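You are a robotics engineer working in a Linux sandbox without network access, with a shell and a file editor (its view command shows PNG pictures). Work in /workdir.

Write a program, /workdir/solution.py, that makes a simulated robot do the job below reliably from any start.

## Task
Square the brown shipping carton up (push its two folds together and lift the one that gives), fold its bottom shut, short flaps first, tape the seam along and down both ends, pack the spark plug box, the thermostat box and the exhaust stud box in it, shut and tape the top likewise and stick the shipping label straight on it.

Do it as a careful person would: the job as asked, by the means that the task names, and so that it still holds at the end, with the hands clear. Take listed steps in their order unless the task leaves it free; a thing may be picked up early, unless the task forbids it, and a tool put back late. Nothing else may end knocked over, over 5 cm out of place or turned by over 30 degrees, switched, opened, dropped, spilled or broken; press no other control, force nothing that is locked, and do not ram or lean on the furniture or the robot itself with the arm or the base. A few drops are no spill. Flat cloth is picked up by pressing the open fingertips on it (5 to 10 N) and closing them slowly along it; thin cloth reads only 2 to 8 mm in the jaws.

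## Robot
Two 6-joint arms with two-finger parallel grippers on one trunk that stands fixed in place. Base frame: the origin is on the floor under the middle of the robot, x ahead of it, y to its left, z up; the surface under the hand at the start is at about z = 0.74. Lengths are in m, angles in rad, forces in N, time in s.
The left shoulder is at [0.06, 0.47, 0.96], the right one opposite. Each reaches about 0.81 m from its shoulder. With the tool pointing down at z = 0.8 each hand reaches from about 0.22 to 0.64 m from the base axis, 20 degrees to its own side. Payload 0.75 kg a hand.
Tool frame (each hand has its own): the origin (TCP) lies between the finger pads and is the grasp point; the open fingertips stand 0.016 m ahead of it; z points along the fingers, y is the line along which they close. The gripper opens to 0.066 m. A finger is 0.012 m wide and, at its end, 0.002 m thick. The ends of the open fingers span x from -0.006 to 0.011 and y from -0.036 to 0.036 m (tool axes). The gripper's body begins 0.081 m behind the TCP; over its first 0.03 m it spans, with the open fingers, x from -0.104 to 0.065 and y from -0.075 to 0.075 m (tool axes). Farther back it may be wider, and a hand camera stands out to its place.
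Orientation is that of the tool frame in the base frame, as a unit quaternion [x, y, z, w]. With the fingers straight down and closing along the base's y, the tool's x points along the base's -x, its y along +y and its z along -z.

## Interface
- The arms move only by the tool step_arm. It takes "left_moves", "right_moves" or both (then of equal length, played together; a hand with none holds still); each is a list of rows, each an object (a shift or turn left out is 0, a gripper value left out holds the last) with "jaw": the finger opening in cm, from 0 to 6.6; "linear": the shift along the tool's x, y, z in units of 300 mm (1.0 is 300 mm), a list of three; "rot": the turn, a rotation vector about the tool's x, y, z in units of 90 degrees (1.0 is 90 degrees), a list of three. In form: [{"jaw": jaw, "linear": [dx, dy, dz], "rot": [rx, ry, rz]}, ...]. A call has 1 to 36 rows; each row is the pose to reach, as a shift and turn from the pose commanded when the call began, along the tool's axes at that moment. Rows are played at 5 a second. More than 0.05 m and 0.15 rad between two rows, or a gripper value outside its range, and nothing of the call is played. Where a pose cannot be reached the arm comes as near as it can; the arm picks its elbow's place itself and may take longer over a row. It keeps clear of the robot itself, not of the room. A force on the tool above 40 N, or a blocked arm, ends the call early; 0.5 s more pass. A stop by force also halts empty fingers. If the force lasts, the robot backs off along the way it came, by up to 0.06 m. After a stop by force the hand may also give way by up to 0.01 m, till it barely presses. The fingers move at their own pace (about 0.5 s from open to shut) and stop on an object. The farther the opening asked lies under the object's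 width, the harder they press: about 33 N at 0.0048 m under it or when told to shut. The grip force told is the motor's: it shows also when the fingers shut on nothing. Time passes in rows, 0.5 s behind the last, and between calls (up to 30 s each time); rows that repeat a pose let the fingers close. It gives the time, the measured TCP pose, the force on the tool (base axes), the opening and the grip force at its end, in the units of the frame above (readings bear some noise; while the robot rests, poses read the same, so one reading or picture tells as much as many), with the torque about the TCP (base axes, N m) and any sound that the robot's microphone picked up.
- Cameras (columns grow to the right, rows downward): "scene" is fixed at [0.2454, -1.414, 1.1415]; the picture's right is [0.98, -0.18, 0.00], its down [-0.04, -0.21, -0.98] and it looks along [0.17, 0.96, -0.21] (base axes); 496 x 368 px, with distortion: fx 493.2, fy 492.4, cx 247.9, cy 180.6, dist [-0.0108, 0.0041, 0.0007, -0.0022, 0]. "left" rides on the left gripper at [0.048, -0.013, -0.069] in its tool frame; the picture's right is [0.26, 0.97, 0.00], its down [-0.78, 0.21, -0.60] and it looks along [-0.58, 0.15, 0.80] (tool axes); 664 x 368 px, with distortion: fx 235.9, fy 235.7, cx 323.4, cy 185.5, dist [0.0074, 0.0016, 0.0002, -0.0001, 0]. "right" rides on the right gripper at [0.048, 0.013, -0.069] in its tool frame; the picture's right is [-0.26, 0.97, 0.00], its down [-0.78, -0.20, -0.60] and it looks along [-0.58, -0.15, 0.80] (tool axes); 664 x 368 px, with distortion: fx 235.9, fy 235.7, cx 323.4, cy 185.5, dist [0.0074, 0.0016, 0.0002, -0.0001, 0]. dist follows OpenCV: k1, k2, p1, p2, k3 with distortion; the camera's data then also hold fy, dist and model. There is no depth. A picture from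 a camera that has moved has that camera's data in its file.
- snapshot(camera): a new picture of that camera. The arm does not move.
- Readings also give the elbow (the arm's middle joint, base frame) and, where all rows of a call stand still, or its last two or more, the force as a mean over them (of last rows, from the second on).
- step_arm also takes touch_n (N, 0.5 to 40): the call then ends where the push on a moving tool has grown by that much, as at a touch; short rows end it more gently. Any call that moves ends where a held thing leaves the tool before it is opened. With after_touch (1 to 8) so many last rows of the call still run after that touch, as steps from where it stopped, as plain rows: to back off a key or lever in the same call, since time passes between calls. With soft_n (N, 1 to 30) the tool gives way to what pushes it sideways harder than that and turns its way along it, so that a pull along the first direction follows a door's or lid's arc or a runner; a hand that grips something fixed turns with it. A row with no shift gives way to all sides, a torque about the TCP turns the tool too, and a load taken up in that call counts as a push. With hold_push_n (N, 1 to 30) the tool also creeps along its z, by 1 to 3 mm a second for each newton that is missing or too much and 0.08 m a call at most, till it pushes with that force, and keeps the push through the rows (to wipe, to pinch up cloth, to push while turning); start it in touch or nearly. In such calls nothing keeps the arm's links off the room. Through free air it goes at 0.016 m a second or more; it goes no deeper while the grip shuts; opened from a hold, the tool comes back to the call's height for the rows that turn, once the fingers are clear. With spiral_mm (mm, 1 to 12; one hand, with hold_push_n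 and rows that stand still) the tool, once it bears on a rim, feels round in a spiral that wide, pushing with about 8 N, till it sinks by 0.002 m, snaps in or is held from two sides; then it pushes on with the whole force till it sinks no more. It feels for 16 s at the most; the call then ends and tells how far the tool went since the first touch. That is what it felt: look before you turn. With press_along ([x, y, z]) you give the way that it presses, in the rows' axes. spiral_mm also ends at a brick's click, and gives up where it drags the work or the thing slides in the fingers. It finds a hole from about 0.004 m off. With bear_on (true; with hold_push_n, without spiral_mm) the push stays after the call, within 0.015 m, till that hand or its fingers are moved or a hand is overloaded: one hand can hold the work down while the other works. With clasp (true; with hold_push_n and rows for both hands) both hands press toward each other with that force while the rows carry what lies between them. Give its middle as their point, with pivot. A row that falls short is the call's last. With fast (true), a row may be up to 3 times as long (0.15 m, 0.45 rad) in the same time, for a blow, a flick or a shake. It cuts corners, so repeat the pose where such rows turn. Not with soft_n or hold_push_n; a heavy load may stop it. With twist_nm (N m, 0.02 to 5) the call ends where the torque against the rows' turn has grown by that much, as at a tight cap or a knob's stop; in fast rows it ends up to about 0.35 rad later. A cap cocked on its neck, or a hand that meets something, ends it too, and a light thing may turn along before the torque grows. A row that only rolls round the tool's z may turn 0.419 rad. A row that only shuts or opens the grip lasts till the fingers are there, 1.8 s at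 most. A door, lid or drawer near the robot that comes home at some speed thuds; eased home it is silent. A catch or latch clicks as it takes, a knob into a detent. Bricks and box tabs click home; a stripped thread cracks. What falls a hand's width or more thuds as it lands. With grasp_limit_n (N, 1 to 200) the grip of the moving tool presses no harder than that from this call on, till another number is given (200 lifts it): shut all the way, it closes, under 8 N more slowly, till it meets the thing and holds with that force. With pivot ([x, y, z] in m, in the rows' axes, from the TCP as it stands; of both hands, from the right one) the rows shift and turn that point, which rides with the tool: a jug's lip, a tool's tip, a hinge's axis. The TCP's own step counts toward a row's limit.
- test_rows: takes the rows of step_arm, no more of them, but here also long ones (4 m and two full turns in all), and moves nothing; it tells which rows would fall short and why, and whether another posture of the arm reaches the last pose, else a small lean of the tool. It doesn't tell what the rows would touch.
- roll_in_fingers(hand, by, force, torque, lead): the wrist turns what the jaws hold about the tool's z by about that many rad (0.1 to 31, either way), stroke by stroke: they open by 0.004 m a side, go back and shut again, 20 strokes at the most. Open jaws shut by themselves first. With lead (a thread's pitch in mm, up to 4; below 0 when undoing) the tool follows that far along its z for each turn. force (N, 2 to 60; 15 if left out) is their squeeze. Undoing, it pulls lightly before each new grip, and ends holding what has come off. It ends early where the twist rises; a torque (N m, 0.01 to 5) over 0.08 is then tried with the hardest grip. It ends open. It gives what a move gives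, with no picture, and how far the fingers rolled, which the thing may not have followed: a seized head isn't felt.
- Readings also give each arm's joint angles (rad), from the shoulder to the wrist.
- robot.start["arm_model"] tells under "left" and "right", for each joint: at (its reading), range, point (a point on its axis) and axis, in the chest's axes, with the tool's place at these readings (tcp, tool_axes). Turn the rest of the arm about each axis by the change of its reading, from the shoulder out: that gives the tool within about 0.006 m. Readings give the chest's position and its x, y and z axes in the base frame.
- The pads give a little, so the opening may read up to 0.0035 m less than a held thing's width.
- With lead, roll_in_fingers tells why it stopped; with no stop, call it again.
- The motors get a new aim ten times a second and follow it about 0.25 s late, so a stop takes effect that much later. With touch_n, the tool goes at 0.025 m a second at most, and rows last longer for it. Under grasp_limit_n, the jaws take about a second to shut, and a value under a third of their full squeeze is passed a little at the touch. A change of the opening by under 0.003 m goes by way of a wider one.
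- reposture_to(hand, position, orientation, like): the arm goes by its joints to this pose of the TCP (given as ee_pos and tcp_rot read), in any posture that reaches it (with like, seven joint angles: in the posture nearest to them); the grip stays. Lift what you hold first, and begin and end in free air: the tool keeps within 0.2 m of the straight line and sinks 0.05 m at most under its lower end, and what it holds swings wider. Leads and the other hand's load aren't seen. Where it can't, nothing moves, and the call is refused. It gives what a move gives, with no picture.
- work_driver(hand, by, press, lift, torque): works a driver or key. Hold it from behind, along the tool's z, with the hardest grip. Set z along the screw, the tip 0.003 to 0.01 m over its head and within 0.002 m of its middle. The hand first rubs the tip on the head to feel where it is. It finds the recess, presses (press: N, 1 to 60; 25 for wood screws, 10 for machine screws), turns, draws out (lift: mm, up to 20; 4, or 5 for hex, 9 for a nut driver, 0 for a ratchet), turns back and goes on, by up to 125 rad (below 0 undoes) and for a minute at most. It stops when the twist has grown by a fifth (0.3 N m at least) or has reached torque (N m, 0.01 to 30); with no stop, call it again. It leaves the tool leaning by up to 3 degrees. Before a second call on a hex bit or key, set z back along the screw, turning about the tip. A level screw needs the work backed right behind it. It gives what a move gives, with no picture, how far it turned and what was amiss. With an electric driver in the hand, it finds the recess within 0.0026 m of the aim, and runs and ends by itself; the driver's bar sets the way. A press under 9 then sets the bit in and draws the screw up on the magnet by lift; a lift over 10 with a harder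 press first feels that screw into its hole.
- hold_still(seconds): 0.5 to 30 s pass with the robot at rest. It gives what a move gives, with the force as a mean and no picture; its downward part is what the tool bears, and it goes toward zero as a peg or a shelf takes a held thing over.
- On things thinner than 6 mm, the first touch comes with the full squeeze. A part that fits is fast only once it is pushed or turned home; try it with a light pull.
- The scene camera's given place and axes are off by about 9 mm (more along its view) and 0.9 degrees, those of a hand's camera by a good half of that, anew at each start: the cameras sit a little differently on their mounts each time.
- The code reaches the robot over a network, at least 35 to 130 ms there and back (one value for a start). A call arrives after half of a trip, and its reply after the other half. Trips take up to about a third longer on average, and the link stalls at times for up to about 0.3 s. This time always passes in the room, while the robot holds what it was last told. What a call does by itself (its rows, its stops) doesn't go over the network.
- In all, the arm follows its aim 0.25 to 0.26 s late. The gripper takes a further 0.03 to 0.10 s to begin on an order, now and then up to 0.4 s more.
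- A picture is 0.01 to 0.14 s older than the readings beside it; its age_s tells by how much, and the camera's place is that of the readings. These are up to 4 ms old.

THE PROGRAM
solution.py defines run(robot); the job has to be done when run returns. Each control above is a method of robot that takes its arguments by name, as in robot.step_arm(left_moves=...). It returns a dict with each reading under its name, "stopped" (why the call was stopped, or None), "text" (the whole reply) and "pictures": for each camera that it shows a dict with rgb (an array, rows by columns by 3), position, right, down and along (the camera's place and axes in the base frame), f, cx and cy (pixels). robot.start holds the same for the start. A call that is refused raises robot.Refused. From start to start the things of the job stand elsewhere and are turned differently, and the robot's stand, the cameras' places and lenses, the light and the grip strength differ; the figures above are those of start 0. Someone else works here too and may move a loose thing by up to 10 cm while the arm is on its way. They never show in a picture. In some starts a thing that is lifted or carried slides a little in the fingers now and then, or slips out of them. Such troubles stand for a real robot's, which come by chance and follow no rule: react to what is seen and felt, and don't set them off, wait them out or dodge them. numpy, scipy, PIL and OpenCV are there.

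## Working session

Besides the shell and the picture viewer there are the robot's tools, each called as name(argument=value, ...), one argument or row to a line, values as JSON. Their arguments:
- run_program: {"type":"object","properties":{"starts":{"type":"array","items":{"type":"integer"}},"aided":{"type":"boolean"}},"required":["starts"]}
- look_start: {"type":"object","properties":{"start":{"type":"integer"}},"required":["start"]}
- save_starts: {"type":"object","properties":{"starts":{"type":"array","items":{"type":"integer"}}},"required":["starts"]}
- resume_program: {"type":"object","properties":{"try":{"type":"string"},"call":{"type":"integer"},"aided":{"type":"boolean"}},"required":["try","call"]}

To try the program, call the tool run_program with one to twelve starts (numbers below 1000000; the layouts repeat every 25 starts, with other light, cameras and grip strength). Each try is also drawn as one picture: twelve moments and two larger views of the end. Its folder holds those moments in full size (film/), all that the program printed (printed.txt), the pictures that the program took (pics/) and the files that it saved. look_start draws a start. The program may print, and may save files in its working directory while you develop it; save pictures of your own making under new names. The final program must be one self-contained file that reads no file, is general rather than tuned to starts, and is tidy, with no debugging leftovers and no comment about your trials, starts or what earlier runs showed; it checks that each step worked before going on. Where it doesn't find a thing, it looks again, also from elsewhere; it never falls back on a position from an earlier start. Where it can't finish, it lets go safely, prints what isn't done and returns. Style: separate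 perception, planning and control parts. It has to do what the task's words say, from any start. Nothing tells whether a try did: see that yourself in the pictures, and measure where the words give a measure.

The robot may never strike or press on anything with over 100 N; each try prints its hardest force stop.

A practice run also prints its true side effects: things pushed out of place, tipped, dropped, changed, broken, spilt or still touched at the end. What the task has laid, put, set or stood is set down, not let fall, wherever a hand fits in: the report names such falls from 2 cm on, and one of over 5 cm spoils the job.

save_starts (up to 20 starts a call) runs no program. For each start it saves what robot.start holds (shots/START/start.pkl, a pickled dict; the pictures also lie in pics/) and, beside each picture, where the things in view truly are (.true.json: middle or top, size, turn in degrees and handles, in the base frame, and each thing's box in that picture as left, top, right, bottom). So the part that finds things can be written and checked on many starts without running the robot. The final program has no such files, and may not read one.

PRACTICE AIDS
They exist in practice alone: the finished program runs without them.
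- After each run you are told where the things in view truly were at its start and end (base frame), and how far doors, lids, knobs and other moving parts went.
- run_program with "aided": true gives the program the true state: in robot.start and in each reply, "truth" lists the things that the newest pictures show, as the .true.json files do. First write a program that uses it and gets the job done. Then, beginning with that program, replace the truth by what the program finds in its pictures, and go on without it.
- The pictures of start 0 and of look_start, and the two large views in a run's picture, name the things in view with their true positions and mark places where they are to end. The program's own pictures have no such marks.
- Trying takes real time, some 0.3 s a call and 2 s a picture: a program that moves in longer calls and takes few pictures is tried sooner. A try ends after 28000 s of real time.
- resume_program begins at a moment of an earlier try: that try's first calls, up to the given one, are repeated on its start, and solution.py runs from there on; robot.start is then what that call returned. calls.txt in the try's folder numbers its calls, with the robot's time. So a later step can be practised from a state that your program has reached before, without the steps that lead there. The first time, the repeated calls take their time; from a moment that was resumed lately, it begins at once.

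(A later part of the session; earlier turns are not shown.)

View /workdir/v/a.png

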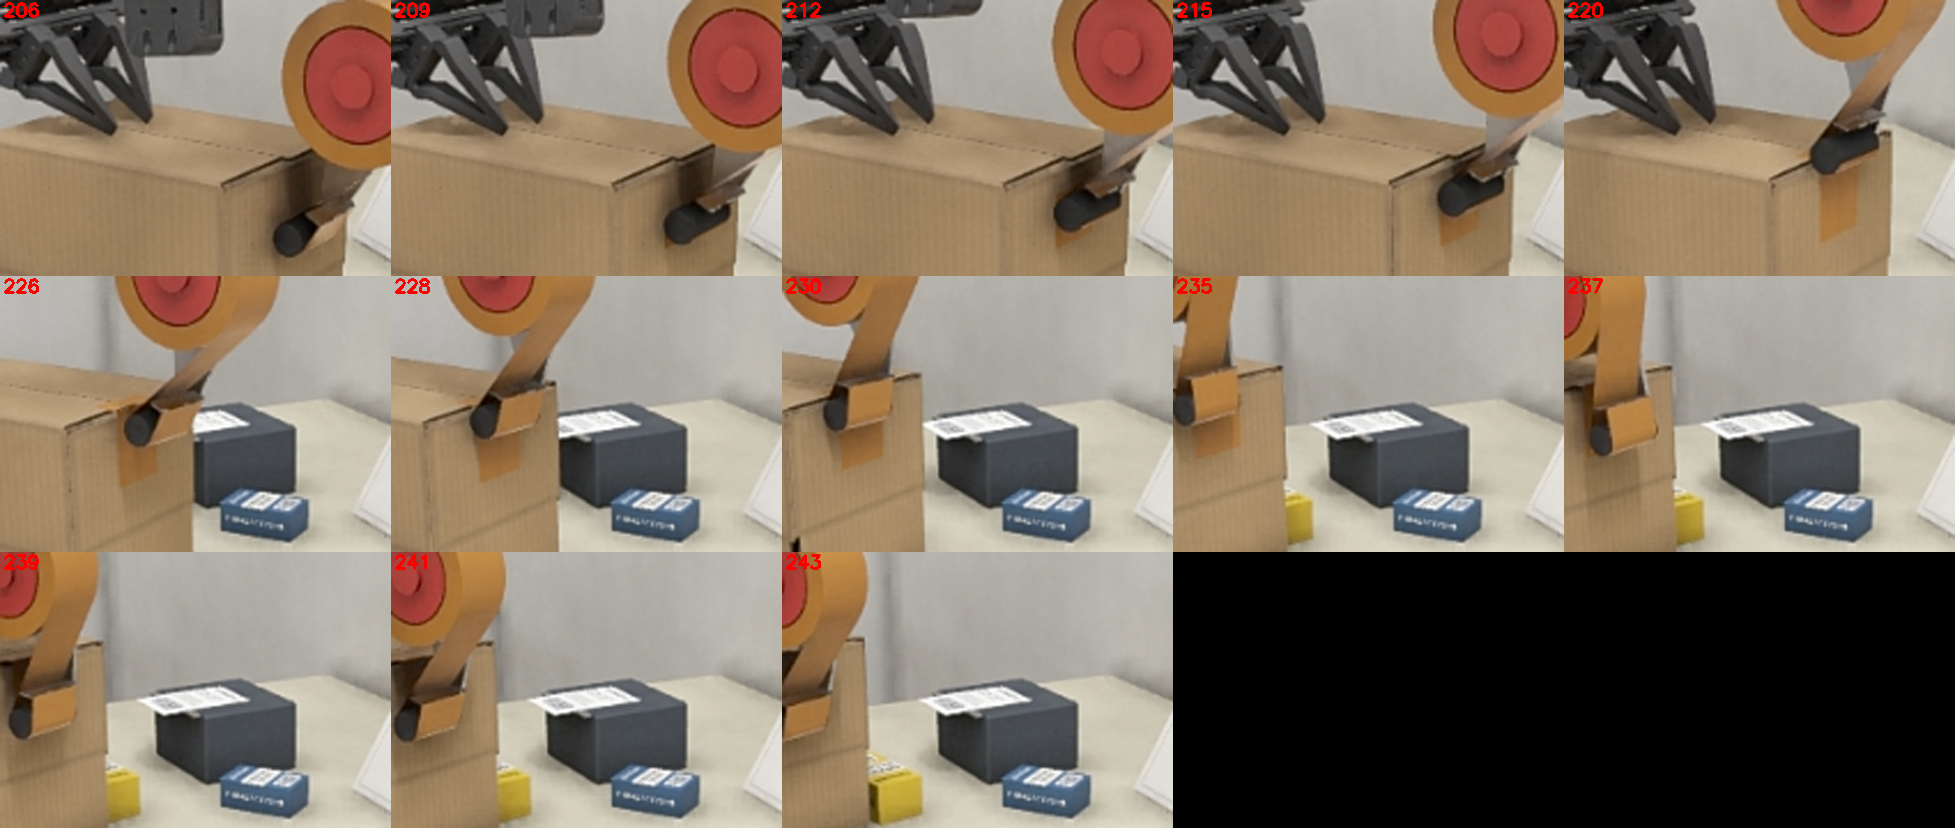

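```bash
cd /workdir && ls && wc -l src/*.py dev/*.py && cat mk.sh && cat src/a_head.py src/a_shape.py
```

```text
__pycache__
dev
mk.sh
mont.py
pics
runs
shots
show.py
solution.py
src
start0
tab.py
v
zoom.py
zs.sh
   134 src/a_head.py
    44 src/a_shape.py
    82 src/b_kin.py
   173 src/c_view.py
   137 src/d_calib.py
    74 src/e_things.py
    62 src/h_plan.py
   201 src/m_ctrl.py
    36 src/p_job.py
    21 dev/an.py
    71 dev/base0.py
    29 dev/cal1.py
    18 dev/cal2.py
    29 dev/col.py
    23 dev/dry.py
    20 dev/e1.py
    18 dev/e2.py
    17 dev/e3.py
   240 dev/exp.py
    35 dev/fing.py
    50 dev/fit0.py
    61 dev/harness.py
    22 dev/ident.py
    13 dev/ident2.py
    34 dev/kin.py
    11 dev/kp.py
    47 dev/lib.py
    96 dev/old1.py
    23 dev/t1.py
    17 dev/t2.py
    11 dev/t3.py
    14 dev/t4.py
    18 dev/t5.py
     9 dev/t6.py
    12 dev/t7.py
    16 dev/truth.py
  1918 total
#!/bin/bash
# usage: mk.sh "stage stage ..." [rundir checkpoint]
cd /workdir; cat src/*.py dev/harness.py dev/truth.py dev/exp.py > solution.py
echo "STAGES='$1'.split();RESUME=('$2','$3')" >> solution.py
python3 -m py_compile solution.py && [ -n "$2" ] && grep "CHECKPOINT $3\$" runs/$2/out.txt; date +%T
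"""Erect, tape, pack, close and label a shipping carton with two arms.

Parts: geometry and kinematics, perception, planning, control, and the job's steps.
Lengths are in metres and angles in radians, in the robot's base frame.
"""
import cv2
import numpy as np
from scipy.optimize import least_squares
from scipy.spatial.transform import Rotation

# =============================================================================
# Geometry
# =============================================================================

DEG = np.pi / 180
EX, EY, EZ = np.eye(3)
TABLE = 0.74

# The carton: inside length and width, board, the creases' distance from its middle, flaps.
LENGTH, WIDTH, BOARD = 0.22, 0.15, 0.0035
LONG_CREASE, SHORT_CREASE, FLAP, SLOT = 0.0507, 0.0468, 0.0763, 0.003


def vec(*values):
    return np.array(values, float)


def unit(v):
    v = np.asarray(v, float)
    return v / np.linalg.norm(v)


def wrap(angle, period=2 * np.pi):
    return (angle + period / 2) % period - period / 2


def rot_x(a):
    c, s = np.cos(a), np.sin(a)
    return np.array([[1, 0, 0], [0, c, -s], [0, s, c]])


def rot_y(a):
    c, s = np.cos(a), np.sin(a)
    return np.array([[c, 0, s], [0, 1, 0], [-s, 0, c]])


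def rot_z(a):
    c, s = np.cos(a), np.sin(a)
    return np.array([[c, -s, 0], [s, c, 0], [0, 0, 1]])


def rot(vector):
    return cv2.Rodrigues(np.array(vector, float))[0]


def rot_vector(matrix):
    return Rotation.from_matrix(matrix).as_rotvec()


def axes(z, x=None, y=None):
    """The frame with this z whose x (or y) is nearest to the one given."""
    z = unit(z)
    y = unit(np.cross(z, np.cross(y, z) if x is None else x))
    return np.column_stack([np.cross(y, z), y, z])


def heading(v):
    return np.arctan2(v[1], v[0])


def direction(azimuth, dip=0.0):
    return vec(np.cos(azimuth) * np.cos(dip), np.sin(azimuth) * np.cos(dip), -np.sin(dip))


class Pose:
    """A rigid placement; calling it maps local points to the outer frame."""

    def __init__(self, p=(0, 0, 0), R=None):
        self.p = np.array(p, float)
        self.R = np.eye(3) if R is None else R

    def __call__(self, points):
        return np.asarray(points, float) @ self.R.T + self.p

    def __matmul__(self, other):
        return Pose(self(other.p), self.R @ other.R)

    def __add__(self, shift):
        return Pose(self.p + shift, self.R)

    def __sub__(self, shift):
        return Pose(self.p - shift, self.R)

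    def inverse(self):
        return Pose(-self.p @ self.R, self.R.T)

    def local(self, points):
        return (np.asarray(points, float) - self.p) @ self.R

    def toward(self, other, share):
        turn = rot_vector(self.R.T @ other.R)
        return Pose(self.p + share * (other.p - self.p), self.R @ rot(share * turn))

    def gap(self, other):
        cosine = (np.trace(self.R.T @ other.R) - 1) / 2
        return np.linalg.norm(other.p - self.p), np.arccos(np.clip(cosine, -1, 1))

    @property
    def yaw(self):
        return heading(self.R[:, 0])


def on_table(x, y, yaw, height=0.0):
    return Pose((x, y, TABLE + height), rot_z(yaw))


def stride(a, b):
    shift, turn = a.gap(b)
    return max(shift, turn * TURN_RADIUS)


def polyline(poses):
    marks = np.cumsum([0] + [stride(a, b) + 1e-9 for a, b in zip(poses, poses[1:])])

    def path(share):
        at = np.interp(share * marks[-1], marks, np.arange(len(poses)))
        k = min(int(at), len(poses) - 2)
        return poses[k].toward(poses[k + 1], at - k)
    return path


class Failure(Exception):
    """A step of the job could not be done."""


CUBE = np.mgrid[0:2, 0:2, 0:2].reshape(3, -1).T - 0.5


class Block:
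    """A cuboid: the pose of its middle and its size."""

    def __init__(self, pose, size):
        self.pose, self.size = pose, np.array(size, float)

    @property
    def corners(self):
        return self.pose(CUBE * self.size)

    def distance(self, points):
        out = np.abs(self.pose.local(points)) - self.size / 2
        return np.linalg.norm(np.maximum(out, 0), axis=-1) + np.minimum(out.max(-1), 0)


class Carton:
    """The carton about its middle: x along its length, z along the tube. Its walls 0 to 3 face -y, +x, +y and -x;
    skew is the angle between the first two, and flaps holds the folding angles at the +z end and at the -z end."""

    def __init__(self, pose, skew=np.pi / 2, flaps=np.zeros((2, 4))):
        self.pose, self.skew, self.flaps = pose, skew, np.array(flaps, float)

    def wall(self, k):
        """The middle of a wall's inner face: x along it, y inward, z along the tube."""
        across = vec(np.cos(self.skew), np.sin(self.skew), 0)
        middle = (-across * WIDTH, EX * LENGTH, across * WIDTH, -EX * LENGTH)[k] / 2
        return self.pose @ Pose(middle, rot_z(k // 2 * np.pi + k % 2 * self.skew))

    def flap(self, k, end=0, angle=None):
        """The middle of a flap's crease: x along it, y out of the flap's inner face, z toward its edge."""
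        angle = self.flaps[end, k] if angle is None else angle
        crease = Pose(EZ * (SHORT_CREASE if k % 2 else LONG_CREASE), rot_x(-angle))
        return self.wall(k) @ Pose(R=rot_y(np.pi * end)) @ crease

    def panels(self):
        """The four walls, then the flaps of both ends, as Blocks."""
        spans, heights = (LENGTH, WIDTH) * 2, (2 * LONG_CREASE, 2 * SHORT_CREASE) * 2
        walls = [Block(self.wall(k) @ Pose(-EY * BOARD / 2), (spans[k], BOARD, heights[k])) for k in range(4)]
        return walls + [Block(self.flap(k, end) @ Pose((0, -BOARD / 2, FLAP / 2)), (spans[k] - 2 * SLOT, BOARD, FLAP))
                        for end in (0, 1) for k in range(4)]
```

```bash
cd /workdir && cat src/b_kin.py src/h_plan.py src/m_ctrl.py src/p_job.py
```

```text
# =============================================================================
# Kinematics
# =============================================================================

UPPER_ARM, FOREARM, HAND = vec(0.0596, 0, 0.3), 0.3, 0.2
JOINT_MARGIN = 0.13
FINGERTIP = vec(0.003, 0, 0.016)
JAW_OPEN = 0.066
CAMERA_MOUNT = {"left": Pose((0.048, -0.013, -0.0695), rot((-0.5439, -0.418, 1.264))),
                "right": Pose((0.048, 0.013, -0.0703), rot((-0.448, -0.5821, 1.7595)))}


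def six(values):
    """The robot lists seven joints, of which the third is fixed."""
    return np.delete(np.array(values, float), 2, axis=0)


class Chain:
    """One arm's geometry, with the errors of its joint readings and of its camera's mount."""

    def __init__(self, name, start):
        model = start["arm_model"][name]
        self.name = name
        self.side = 1.0 if name == "left" else -1.0
        self.mirror = np.diag([1.0, -self.side, 1.0])
        self.shoulder = np.round(np.add(model["point"][1], start["chest position"]), 3)
        self.low, self.high = (six(model["range"]) + [JOINT_MARGIN, -JOINT_MARGIN]).T
        self.errors = np.zeros(12)
        self.white = None
        self.finger_mask = None

    def links(self, q):
        """Elbow, wrist and tool pose at these joint angles."""
        R = rot_z(q[0]) @ rot_y(q[1])
        elbow = R @ UPPER_ARM
        R = R @ rot_y(q[2] - np.pi / 2)
        wrist = elbow + R[:, 0] * FOREARM
        R = R @ rot_x(q[3]) @ rot_y(q[4]) @ rot_x(q[5]) @ rot_y(np.pi / 2)
        m, s = self.mirror, self.shoulder
        return m @ elbow + s, m @ wrist + s, Pose(m @ (wrist + R[:, 2] * HAND) + s, m @ R @ m)

    def tool(self, q):
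        return self.links(q)[2]

    def solve(self, pose, bend=1):
        """Joint angles for a tool pose with the wrist bent this way (1 or -1), or None."""
        R = self.mirror @ pose.R @ self.mirror
        w = self.mirror @ (pose.p - self.shoulder) - R[:, 2] * HAND
        out, upper = np.hypot(w[0], w[1]), np.linalg.norm(UPPER_ARM)
        span = np.hypot(out, w[2])
        if not 0.1 < span < upper + FOREARM - 0.004:
            return None
        rise = np.arctan2(w[2], out) + np.arccos((upper**2 + span**2 - FOREARM**2) / (2 * upper * span))
        dip = np.arctan2(upper * np.sin(rise) - w[2], out - upper * np.cos(rise))
        lean = np.arctan2(UPPER_ARM[2], UPPER_ARM[0]) - rise
        W = (rot_z(heading(w)) @ rot_y(dip)).T @ R @ rot_y(-np.pi / 2)
        q = vec(heading(w), lean, dip + np.pi / 2 - lean, np.arctan2(bend * W[1, 0], -bend * W[2, 0]),
                bend * np.arccos(np.clip(W[0, 0], -1, 1)), np.arctan2(bend * W[0, 1], bend * W[0, 2]))
        return q if (q > self.low).all() and (q < self.high).all() else None

    def postures(self, poses):
        """The ways, each an array of joint angles, in which the arm can follow these poses without a flip."""
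        path = polyline(poses) if len(poses) > 1 else None
        samples = [path(share) for share in np.linspace(0, 1, 8 + 3 * len(poses))] if path else poses
        ways = []
        for bend in (1, -1):
            if all(self.solve(pose, bend) is not None for pose in poses):
                way = [self.solve(pose, bend) for pose in samples]
                if all(q is not None for q in way) and np.abs(np.diff(way, axis=0)).max(initial=0) < 1.0:
                    ways.append(np.array(way))
        return ways

    def mount(self, errors=None):
        e = self.errors if errors is None else errors
        nominal = CAMERA_MOUNT[self.name]
        return Pose(nominal.p + e[6:9], rot(e[9:]) @ nominal.R)

    def camera(self, reading, errors=None):
        e = self.errors if errors is None else errors
        return self.tool(reading + e[:6]) @ self.mount(e)


# =============================================================================
# Planning
# =============================================================================

def pointing(azimuth, dip, roll=0.0):
    """Tool axes with z along azimuth and dip; at roll 0 the camera is on the lower or near side."""
    return rot_z(azimuth) @ rot_y(np.pi / 2 + dip) @ rot_z(roll)


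def tips_at(point, R):
    """The tool pose that has the middle between the fingertips at a point."""
    return Pose(point - R @ FINGERTIP, R)


def rest_pose(chain):
    return Pose(chain.shoulder + vec(0.27, -0.04 * chain.side, 0.1), pointing(-0.2 * chain.side, 85 * DEG))


def viewpoint(chain, target, distance, R):
    """The tool pose with these axes from which the camera sees the target just past the fingertips."""
    sight = R @ unit((-0.3, 0.1 * chain.side, 0.95))
    return Pose(target - distance * sight - R @ CAMERA_MOUNT[chain.name].p, R)


def calibration_poses(chain, target, count):
    """Reachable views of the target whose joint angles differ as much as they can, in a short order."""
    toward = heading(target - chain.shoulder)
    options = []
    for turn in (-0.6, -0.3, 0, 0.3, 0.6):
        for dip in vec(55, 70, 85, 100, 115) * DEG:
            for roll in (-2.4, -1.6, -0.8, 0, 0.8, 1.6, 2.4):
                for distance in (0.27, 0.37):
                    pose = viewpoint(chain, target, distance, pointing(toward + turn, dip, roll))
                    q = chain.solve(pose)
                    steep = (pose @ chain.mount()).p[2] - target[2] > 0.7 * distance
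                    if (q is not None and steep and 0.4 < q[4] < 1.9 and abs(q[3]) < 1.2 and q[2] > 0.6
                            and pose.p[2] > TABLE + 0.17 and 0.25 < pose.p[0] < 0.5):
                        options.append((q * vec(2, 2, 2, 1.5, 1.5, 0.6), pose))
    chosen = options[:1]
    while options and len(chosen) < count:
        chosen.append(max(options, key=lambda o: min(np.linalg.norm(o[0] - c[0]) for c in chosen)))
    return [pose for _, pose in sorted(chosen, key=lambda o: o[0][5])]


def hand_spheres(jaw):
    """Spheres (x, y, z, radius) that cover the hand, in the tool frame."""
    fingers = [(0.004, side * (jaw / 2 + out), z, radius) for side in (-1, 1) for out, z, radius in
               ((0.001, 0.011, 0.005), (0.003, 0.001, 0.008), (0.007, -0.014, 0.013), (0.012, -0.035, 0.019),
                (0.014, -0.06, 0.025))]
    rail = [(0, y, -0.103, 0.023) for y in (-0.056, -0.028, 0, 0.028, 0.056)]
    cameras = [(0.05, y, -0.077, 0.016) for y in (-0.012, 0.012)] + [(-0.055, 0, -0.145, 0.02), (-0.09, 0, -0.13, 0.03)]
    return np.array(fingers + rail + cameras + [(0, 0, z, 0.036) for z in (-0.13, -0.165, -0.2)])


def arm_spheres(chain, joints, jaw):
    """Centres and radii of spheres that cover the hand and the arm's two long links."""
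    elbow, wrist, tool = chain.links(joints)
    hand = hand_spheres(jaw)
    links = np.vstack([np.linspace(wrist, elbow, 9)[1:], np.linspace(elbow, chain.shoulder, 9)[1:5]])
    return np.vstack([tool(hand[:, :3]), links]), np.concatenate([hand[:, 3], np.full(len(links), 0.03)])


# =============================================================================
# Control
# =============================================================================

ROW_TIME, ROWS_A_CALL = 0.2, 36
FAST, BRISK, SLOW, CREEP = 0.2, 0.12, 0.06, 0.025
TURN_RADIUS = 0.3


class Blocked(Failure):
    """A move was stopped or fell short."""


class Arm:
    """One arm's aim and the command that leads its soft, sticking joints there."""

    def __init__(self, name, start):
        self.name = name
        self.chain = Chain(name, start)
        self.read(start)
        self.jaw = JAW_OPEN
        self.lead = np.array([[-2.5, -50, -7, -3, -3.5, -2], [2.5, 11, 7, 3, 3.5, 2]]) * 1e-3
        self.aim_where_it_is()

    def read(self, reply):
        self.reading = six(reply[self.name + "_joint angles"])
        self.read_pose = Pose(reply[self.name + "_ee_pos"], Rotation.from_quat(reply[self.name + "_tcp_rot"]).as_matrix())
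        self.force = np.array(reply[self.name + "_wrist_force"])
        self.opening = reply[self.name + "_gripper_width"]

    def aim_where_it_is(self):
        self.sent = self.queued = self.read_pose
        self.goal = self.reading.copy()
        self.sense = np.zeros(6)

    @property
    def pose(self):
        return self.chain.tool(self.reading + self.chain.errors[:6])

    @property
    def joints(self):
        return self.goal + self.chain.errors[:6]

    @property
    def aim(self):
        return self.chain.tool(self.joints)

    def _lead_scale(self):
        """Lifting the shoulder takes the more lead the farther out the wrist is."""
        scale = np.ones((2, 6))
        scale[0, 1] = np.hypot(*(self.chain.links(self.goal)[1] - self.chain.shoulder)[:2])
        return scale

    def command(self, joints):
        """Take these joint angles as the aim; gives the pose to command for them."""
        goal = joints - self.chain.errors[:6]
        self.sense = np.clip(self.sense + (goal - self.goal) / 0.0012, -1, 1)
        self.goal = goal
        back, forth = self.lead * self._lead_scale()
        return self.chain.tool(goal + back + (forth - back) * (self.sense + 1) / 2)

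    def learn(self, gain):
        """After a move in free air, adapt the leads to how far the joints have stayed behind."""
        behind, scale = np.clip(self.goal - self.reading, -0.03, 0.03), self._lead_scale()
        for j in np.flatnonzero(np.abs(self.sense) > 0.9):
            way = int(self.sense[j] > 0)
            self.lead[way, j] += gain * behind[j] / scale[way, j]
            if j > 2:
                self.lead[1 - way, j] += 0.7 * gain * behind[j]

    def track(self, path):
        """A path as a function from its share to joint angles. It is a Pose to reach in a straight line,
        a list of them, a function from the share to a Pose, or a Swing."""
        start, first = self.aim, self.joints
        if isinstance(path, Swing):
            ways = self.chain.postures(path.poses)
            if not ways:
                raise Failure(f"the {self.name} arm cannot work at {np.round(path.poses[0].p, 3)}")
            path = min(ways, key=lambda way: way[0, 4] * first[4] < 0)[0]
        if isinstance(path, np.ndarray):
            return lambda share: first + share * (path - first)
        if isinstance(path, (Pose, list)):
            path = polyline([start] + (path if isinstance(path, list) else [path]))
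        return lambda share: self.reach(path(share), np.sign(first[4]))

    def reach(self, pose, bend):
        joints = self.chain.solve(pose, bend)
        if joints is None:
            raise Failure(f"the {self.name} arm cannot reach {np.round(pose.p, 3)}")
        return joints


class Swing:
    """A pose to be reached by turning all joints evenly, in a posture from which the further poses can follow."""

    def __init__(self, *poses):
        self.poses = list(poses)


class Controller:
    """Plays paths of true tool poses on the robot and takes its pictures."""

    def __init__(self, robot):
        self.robot = robot
        self.left, self.right = self.arms = [Arm(name, robot.start) for name in ("left", "right")]
        self.rows = []

    def _read(self, reply):
        for arm in self.arms:
            arm.read(reply)

    def look(self, arm):
        self.play()
        return View(self.robot.snapshot(camera=arm.name)["pictures"][arm.name], arm.chain, arm.reading)

    def queue(self, paths, speed=BRISK, jaws=None):
        """Add rows for paths that run together, {arm: path}, easing in and out."""
        tracks = {arm: arm.track(path) for arm, path in paths.items()}
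        for arm, track in tracks.items():
            if track(1)[4] * arm.joints[4] < 0:
                self._reposture(arm, track(1))
                tracks[arm] = arm.track(arm.joints)
        shares = np.linspace(0, 1, 49)
        steps = np.full(48, 1e-9)
        for arm, track in tracks.items():
            joints = np.array([track(share) for share in shares])
            if np.abs(np.diff(np.vstack([arm.joints, joints]), axis=0)).max() > 0.7:
                raise Failure(f"the {arm.name} wrist would have to flip")
            poses = [arm.chain.tool(q) for q in joints]
            steps = np.max([steps, [stride(a, b) for a, b in zip(poses, poses[1:])],
                            0.15 * np.abs(np.diff(joints, axis=0)).max(1)], 0)
        marks = np.concatenate([[0], np.cumsum(steps)])
        count = int(np.ceil(marks[-1] / (speed * ROW_TIME))) + (2 if marks[-1] > 0.012 else 0)
        pace = np.minimum(1, np.minimum(np.arange(1, count + 1) / 2, np.arange(count, 0, -1) ** 1.5 / 6))
        for arm, jaw in (jaws or {}).items():
            arm.jaw = jaw
        for share in np.interp(np.cumsum(pace) / pace.sum() * marks[-1], marks, shares):
            self._add_row({arm: arm.command(track(share)) for arm, track in tracks.items()})

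    def _reposture(self, arm, joints):
        """Rows cannot take the wrist through its straight position; this call can."""
        self.play()
        pose = arm.sent = arm.queued = arm.command(joints)
        self._read(self.robot.reposture_to(hand=arm.name, position=pose.p.tolist(), like=np.insert(arm.goal, 2, 0).tolist(),
                                           orientation=Rotation.from_matrix(pose.R).as_quat().tolist()))

    def _add_row(self, commands):
        gaps = [arm.queued.gap(pose) for arm, pose in commands.items()]
        parts = 1 + int(max([max(shift / 0.049, turn / 0.148) for shift, turn in gaps], default=0))
        for k in range(parts, 0, -1):
            for arm, pose in commands.items():
                arm.queued = arm.queued.toward(pose, 1 / k)
            self.rows.append([(arm.queued, arm.jaw) for arm in self.arms])

    def play(self, **options):
        """Play the queued rows."""
        rows, self.rows = self.rows, []
        while rows:
            call, rows = rows[:ROWS_A_CALL], rows[ROWS_A_CALL:]
            moves = {}
            for arm, column in zip(self.arms, zip(*call)):
                steps = [(arm.sent.inverse() @ pose, jaw) for pose, jaw in column]
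                moves[arm.name + "_moves"] = [{"jaw": round(100 * jaw, 3), "linear": (step.p / 0.3).tolist(),
                                               "rot": (rot_vector(step.R) / (90 * DEG)).tolist()} for step, jaw in steps]
            reply = self.robot.step_arm(**moves, **options)
            self._read(reply)
            for arm, (pose, _) in zip(self.arms, call[-1]):
                arm.sent = pose
            trouble = reply["stopped"] or next((reply[key] for key in reply if "out of reach" in key), None)
            if trouble:
                for arm in self.arms:
                    arm.aim_where_it_is()
                raise Blocked(trouble)

    def move(self, paths, speed=BRISK, jaws=None, **options):
        self.queue(paths, speed, jaws)
        self.play(**options)

    def travel(self, paths, speed=FAST, jaws=None, within=None):
        """A move through free air; with a tolerance, it is corrected until the tools are within it."""
        self.move(paths, speed, jaws)
        for _ in range(3):
            for arm in paths:
                arm.learn(0.8 if within else 0.4)
            paths = [arm for arm in paths if within and arm.pose.gap(arm.aim)[0] > within]
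            if not paths:
                break
            for arm in paths:
                behind = arm.goal - arm.reading
                arm.sense = np.where(np.abs(behind) > 0.002, np.sign(behind), arm.sense)
            self._add_row({arm: arm.command(arm.joints) for arm in paths})
            self.play()

    def grip(self, jaws, **options):
        for arm, jaw in jaws.items():
            arm.jaw = jaw
        self._add_row({})
        self._add_row({})
        self.play(**options)


# =============================================================================
# The job
# =============================================================================

class Job:
    def __init__(self, robot):
        self.control = Controller(robot)
        self.left, self.right = self.arms = self.control.arms
        self.calibration = Calibration([arm.chain for arm in self.arms])
        self.survey = []

    def rest(self, *arms):
        self.control.travel({arm: Swing(rest_pose(arm.chain)) for arm in arms})

    def calibrate(self):
        control, calibration = self.control, self.calibration
        for y in (0.45, 0.2):
            control.travel({arm: Swing(Pose((0.36, (y - 0.07 * arm.chain.side) * arm.chain.side, 1.07), pointing(0, 100 * DEG)))
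                            for arm in self.arms})
            self.survey += [control.look(arm) for arm in self.arms]
        place = find_flat_carton(self.survey[1::2])
        if place is None:
            raise Failure("the flat carton is nowhere to be seen")
        calibration.places.append(place)
        for arm, other in (self.arms, self.arms[::-1]):
            views = []
            for pose in calibration_poses(arm.chain, calibration.carton.p + 0.03 * arm.chain.side * EY, 6):
                control.travel({arm: Swing(pose), other: Swing(rest_pose(other.chain))})
                views.append(control.look(arm))
                calibration.add(views[-1])
            calibration.fingers.append(match_fingers(views))
            self.survey += views
        fits = calibration.solve()
        note("calibration", fits, calibration.places, *[np.r_[a.chain.errors[:6] / DEG, a.chain.errors[6:] * 1e3].round(1) for a in self.arms])
```

```bash
cd /workdir && cat dev/harness.py dev/truth.py dev/dry.py
```

```text
# ---- development harness ----
import pickle, os, builtins, traceback, sys, time, types
np.set_printoptions(precision=4, suppress=True, linewidth=220)
_out = open('out.txt', 'a')
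class Spy:
    def __init__(s, robot):
        s._r = robot; s.start = robot.start; s.Refused = robot.Refused; s.n = 0; s.log = []; s.last = robot.start; s.T = {}; s.t = robot.start.get('time_s', 0)
        s.upd(robot.start)
    def upd(s, r):
        for x in r.get('truth', []): s.T[x['name'].replace('brown shipping ', '').replace('carton ', '')] = dict(x, n=s.n)
    def __getattr__(s, name):
        def call(**k):
            r = getattr(s._r, name)(**k); s.n += 1; s.upd(r)
            if 'time_s' in r: s.last = r; s.t = r['time_s']
            for key, v in r.items():
                if key not in s.start and key not in ('taken', 'stops so far', 'truth') and 'allow a turn' not in key and 'mean' not in key: note('!!', key, v)
            e = dict(n=s.n, kind=name, r=r, state={k: v for k, v in s.last.items() if k not in ('truth', 'pictures', 'text')}, args=k)
            if JOB: e['aim'] = {a.name: a.joints for a in JOB.arms}; e['errors'] = {a.name: a.chain.errors.copy() for a in JOB.arms}; e['white'] = {a.name: a.chain.white for a in JOB.arms}
            s.log.append(e)
            return r
        return call
JOB = SPY = None
import re
def note(*a): builtins.print('[%d %.0fs]' % (SPY.n, SPY.t), re.sub(r'(?<=\S) +', ' ', re.sub(r'array|np.float64|\.(?=[ \],])|(?<=\[) +', '', ' '.join(map(str, a)))), file=_out, flush=True)
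def scene(): JOB.control.play(); SPY.snapshot(camera='scene')
def st(tag, *arms):
    for a in arms or JOB.arms:
        note(tag, a.name[0], 'tip', a.pose(FINGERTIP).round(3), 'err', ((a.pose.p - a.aim.p) * 1e3).round(1), 'F', a.force, 'w', a.opening)
def angles(tag=''):
    T = {k: v for k, v in SPY.T.items() if v['n'] == SPY.n}
    c = T.get('carton', {})
    note(tag, c.get('centre'), c.get('yaw'), c.get('tilt'), ' '.join('%s=%.0f' % (''.join(w[0] for w in k.split()), v['now']) for k, v in sorted(T.items(), key=lambda i: i[0].split()[1:]) if 'now' in v))
class _P(pickle.Pickler):
    def persistent_id(s, o):
        if o is SPY: return 'spy'
        if isinstance(o, (type, types.FunctionType)) and globals().get(o.__name__) is o and o.__module__ == Pose.__module__: return 'g:' + o.__name__
class _U(pickle.Unpickler):
    def persistent_load(s, i): return SPY if i == 'spy' else globals()[i[2:]]
def checkpoint(name):
    JOB.control.play()
    if SPY.log and SPY.log[-1]['kind'] == 'snapshot': SPY.hold_still(seconds=0.5)
    with open('ck_%s.pkl' % name, 'wb') as f: _P(f).dump((JOB, SPY.n, SPY.T))
    note('CHECKPOINT', name); builtins.print('ck', name, SPY.n)
def run(robot):
    global JOB, SPY
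    SPY = Spy(robot); stages = list(STAGES)
    if robot.start.get('time_s', 1) > 0:
        JOB, SPY.n, SPY.T = _U(open('/workdir/runs/%s/ck_%s.pkl' % RESUME, 'rb')).load()
        if RESUME[1] in stages: stages = stages[stages.index(RESUME[1]) + 1:]
    else: JOB = Job(SPY)
    try:
        for name in stages:
            t = time.process_time()
            (getattr(JOB, name) if hasattr(JOB, name) else lambda: globals()[name](JOB))()
            note('cpu', round(time.process_time() - t, 1)); checkpoint(name)
    except Exception:
        note(''.join(l+'\n' for l in traceback.format_exc().split('\n') if l.strip(' ~^'))); builtins.print(traceback.format_exc()[-150:])
        for c in ('scene', 'left', 'right'): SPY.snapshot(camera=c)
    finally:
        pickle.dump(SPY.log, open('log.pkl', 'wb'))
WN=['front','right','back','left']
def true_carton(T=None):
    T=T or SPY.T
    n=max(v.get('n',0) for k,v in T.items() if 'now' in v)
    w=max((T[k] for k in('right wall','left wall','back wall') if k in T),key=lambda v:v.get('n',0))
    sk=(180-w['now'] if 'back' in w['name'] else w['now'])*DEG
    fl=[[T.get(f'{s} {e} flap',{'now':0})['now']*DEG for s in WN] for e in('bottom','top')]
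    K=Carton(Pose(),sk,fl);names=['carton','right wall','back wall','left wall']+[f'{s} {e} flap' for e in('bottom','top') for s in WN]
    A,B=[],[]
    for i,(nm,b) in enumerate(zip(names,K.panels())):
        if nm in T and T[nm].get('n',0)==n:
            A.append(b.pose.p);B.append(T[nm]['centre'])
            if i>3:A.append(K.flap(i%4,i//4-1).p);B.append(T[nm]['pivot'])
            elif i:A.append(K.wall(i)((-(WIDTH if i%2 else LENGTH)/2,0,0)));B.append(T[nm]['pivot'])
    A,B=np.array(A),np.array(B);U,_,V=np.linalg.svd((B-B.mean(0)).T@(A-A.mean(0)));R=U@np.diag([1,1,np.linalg.det(U@V)])@V
    K.pose=Pose(B.mean(0)-R@A.mean(0),R);K.err=np.abs(K.pose(A)-B).max();return K
import os,sys,pickle
os.makedirs('/tmp/dry',exist_ok=True);os.chdir('/tmp/dry');open('out.txt','w')
G={'__name__':'sol'};exec(compile(open('/workdir/solution.py').read(),'/workdir/solution.py','exec'),G)
import numpy as np
d,ck=G['RESUME'];L=pickle.load(open(f'/workdir/runs/{d}/log.pkl','rb'))
class Fake:
    Refused=RuntimeError
    start=dict({k:v for k,v in L[-1]['state'].items() if 'reach' not in k},pictures={})
    t=1.
    def step_arm(s,**k):
        r=dict(s.start);s.t+=0.6+0.2*len(k.get('left_moves',[]));r['time_s']=s.t;r['stopped']=None
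        for a in G['JOB'].arms:
            r[a.name+'_joint angles']=list(np.insert(a.goal,2,0));r[a.name+'_gripper_width']=max(a.jaw,float(os.environ.get('W',0.003)))
        return r
    hold_still=reposture_to=step_arm
    def snapshot(s,camera):
        for e in L[::-1]:
            if camera in e['r']['pictures']:return e['r']
        return dict(pictures=pickle.load(open('/workdir/shots/0/start.pkl','rb'))['pictures'])
G['run'](Fake());o=open('out.txt').read();o=''.join(l+'\n' for l in o.split('\n') if 'text taken' not in l and l);print(o[o.index('Traceback'):][-900:] if 'Traceback' in o else o[-int(os.environ.get('N',40)):])
if os.environ.get('Q'):
    for e in G['SPY'].log:
        if e['kind']=='step_arm':print(e['n'],*[np.degrees(q).round().astype(int) for q in e['aim'].values()])
```

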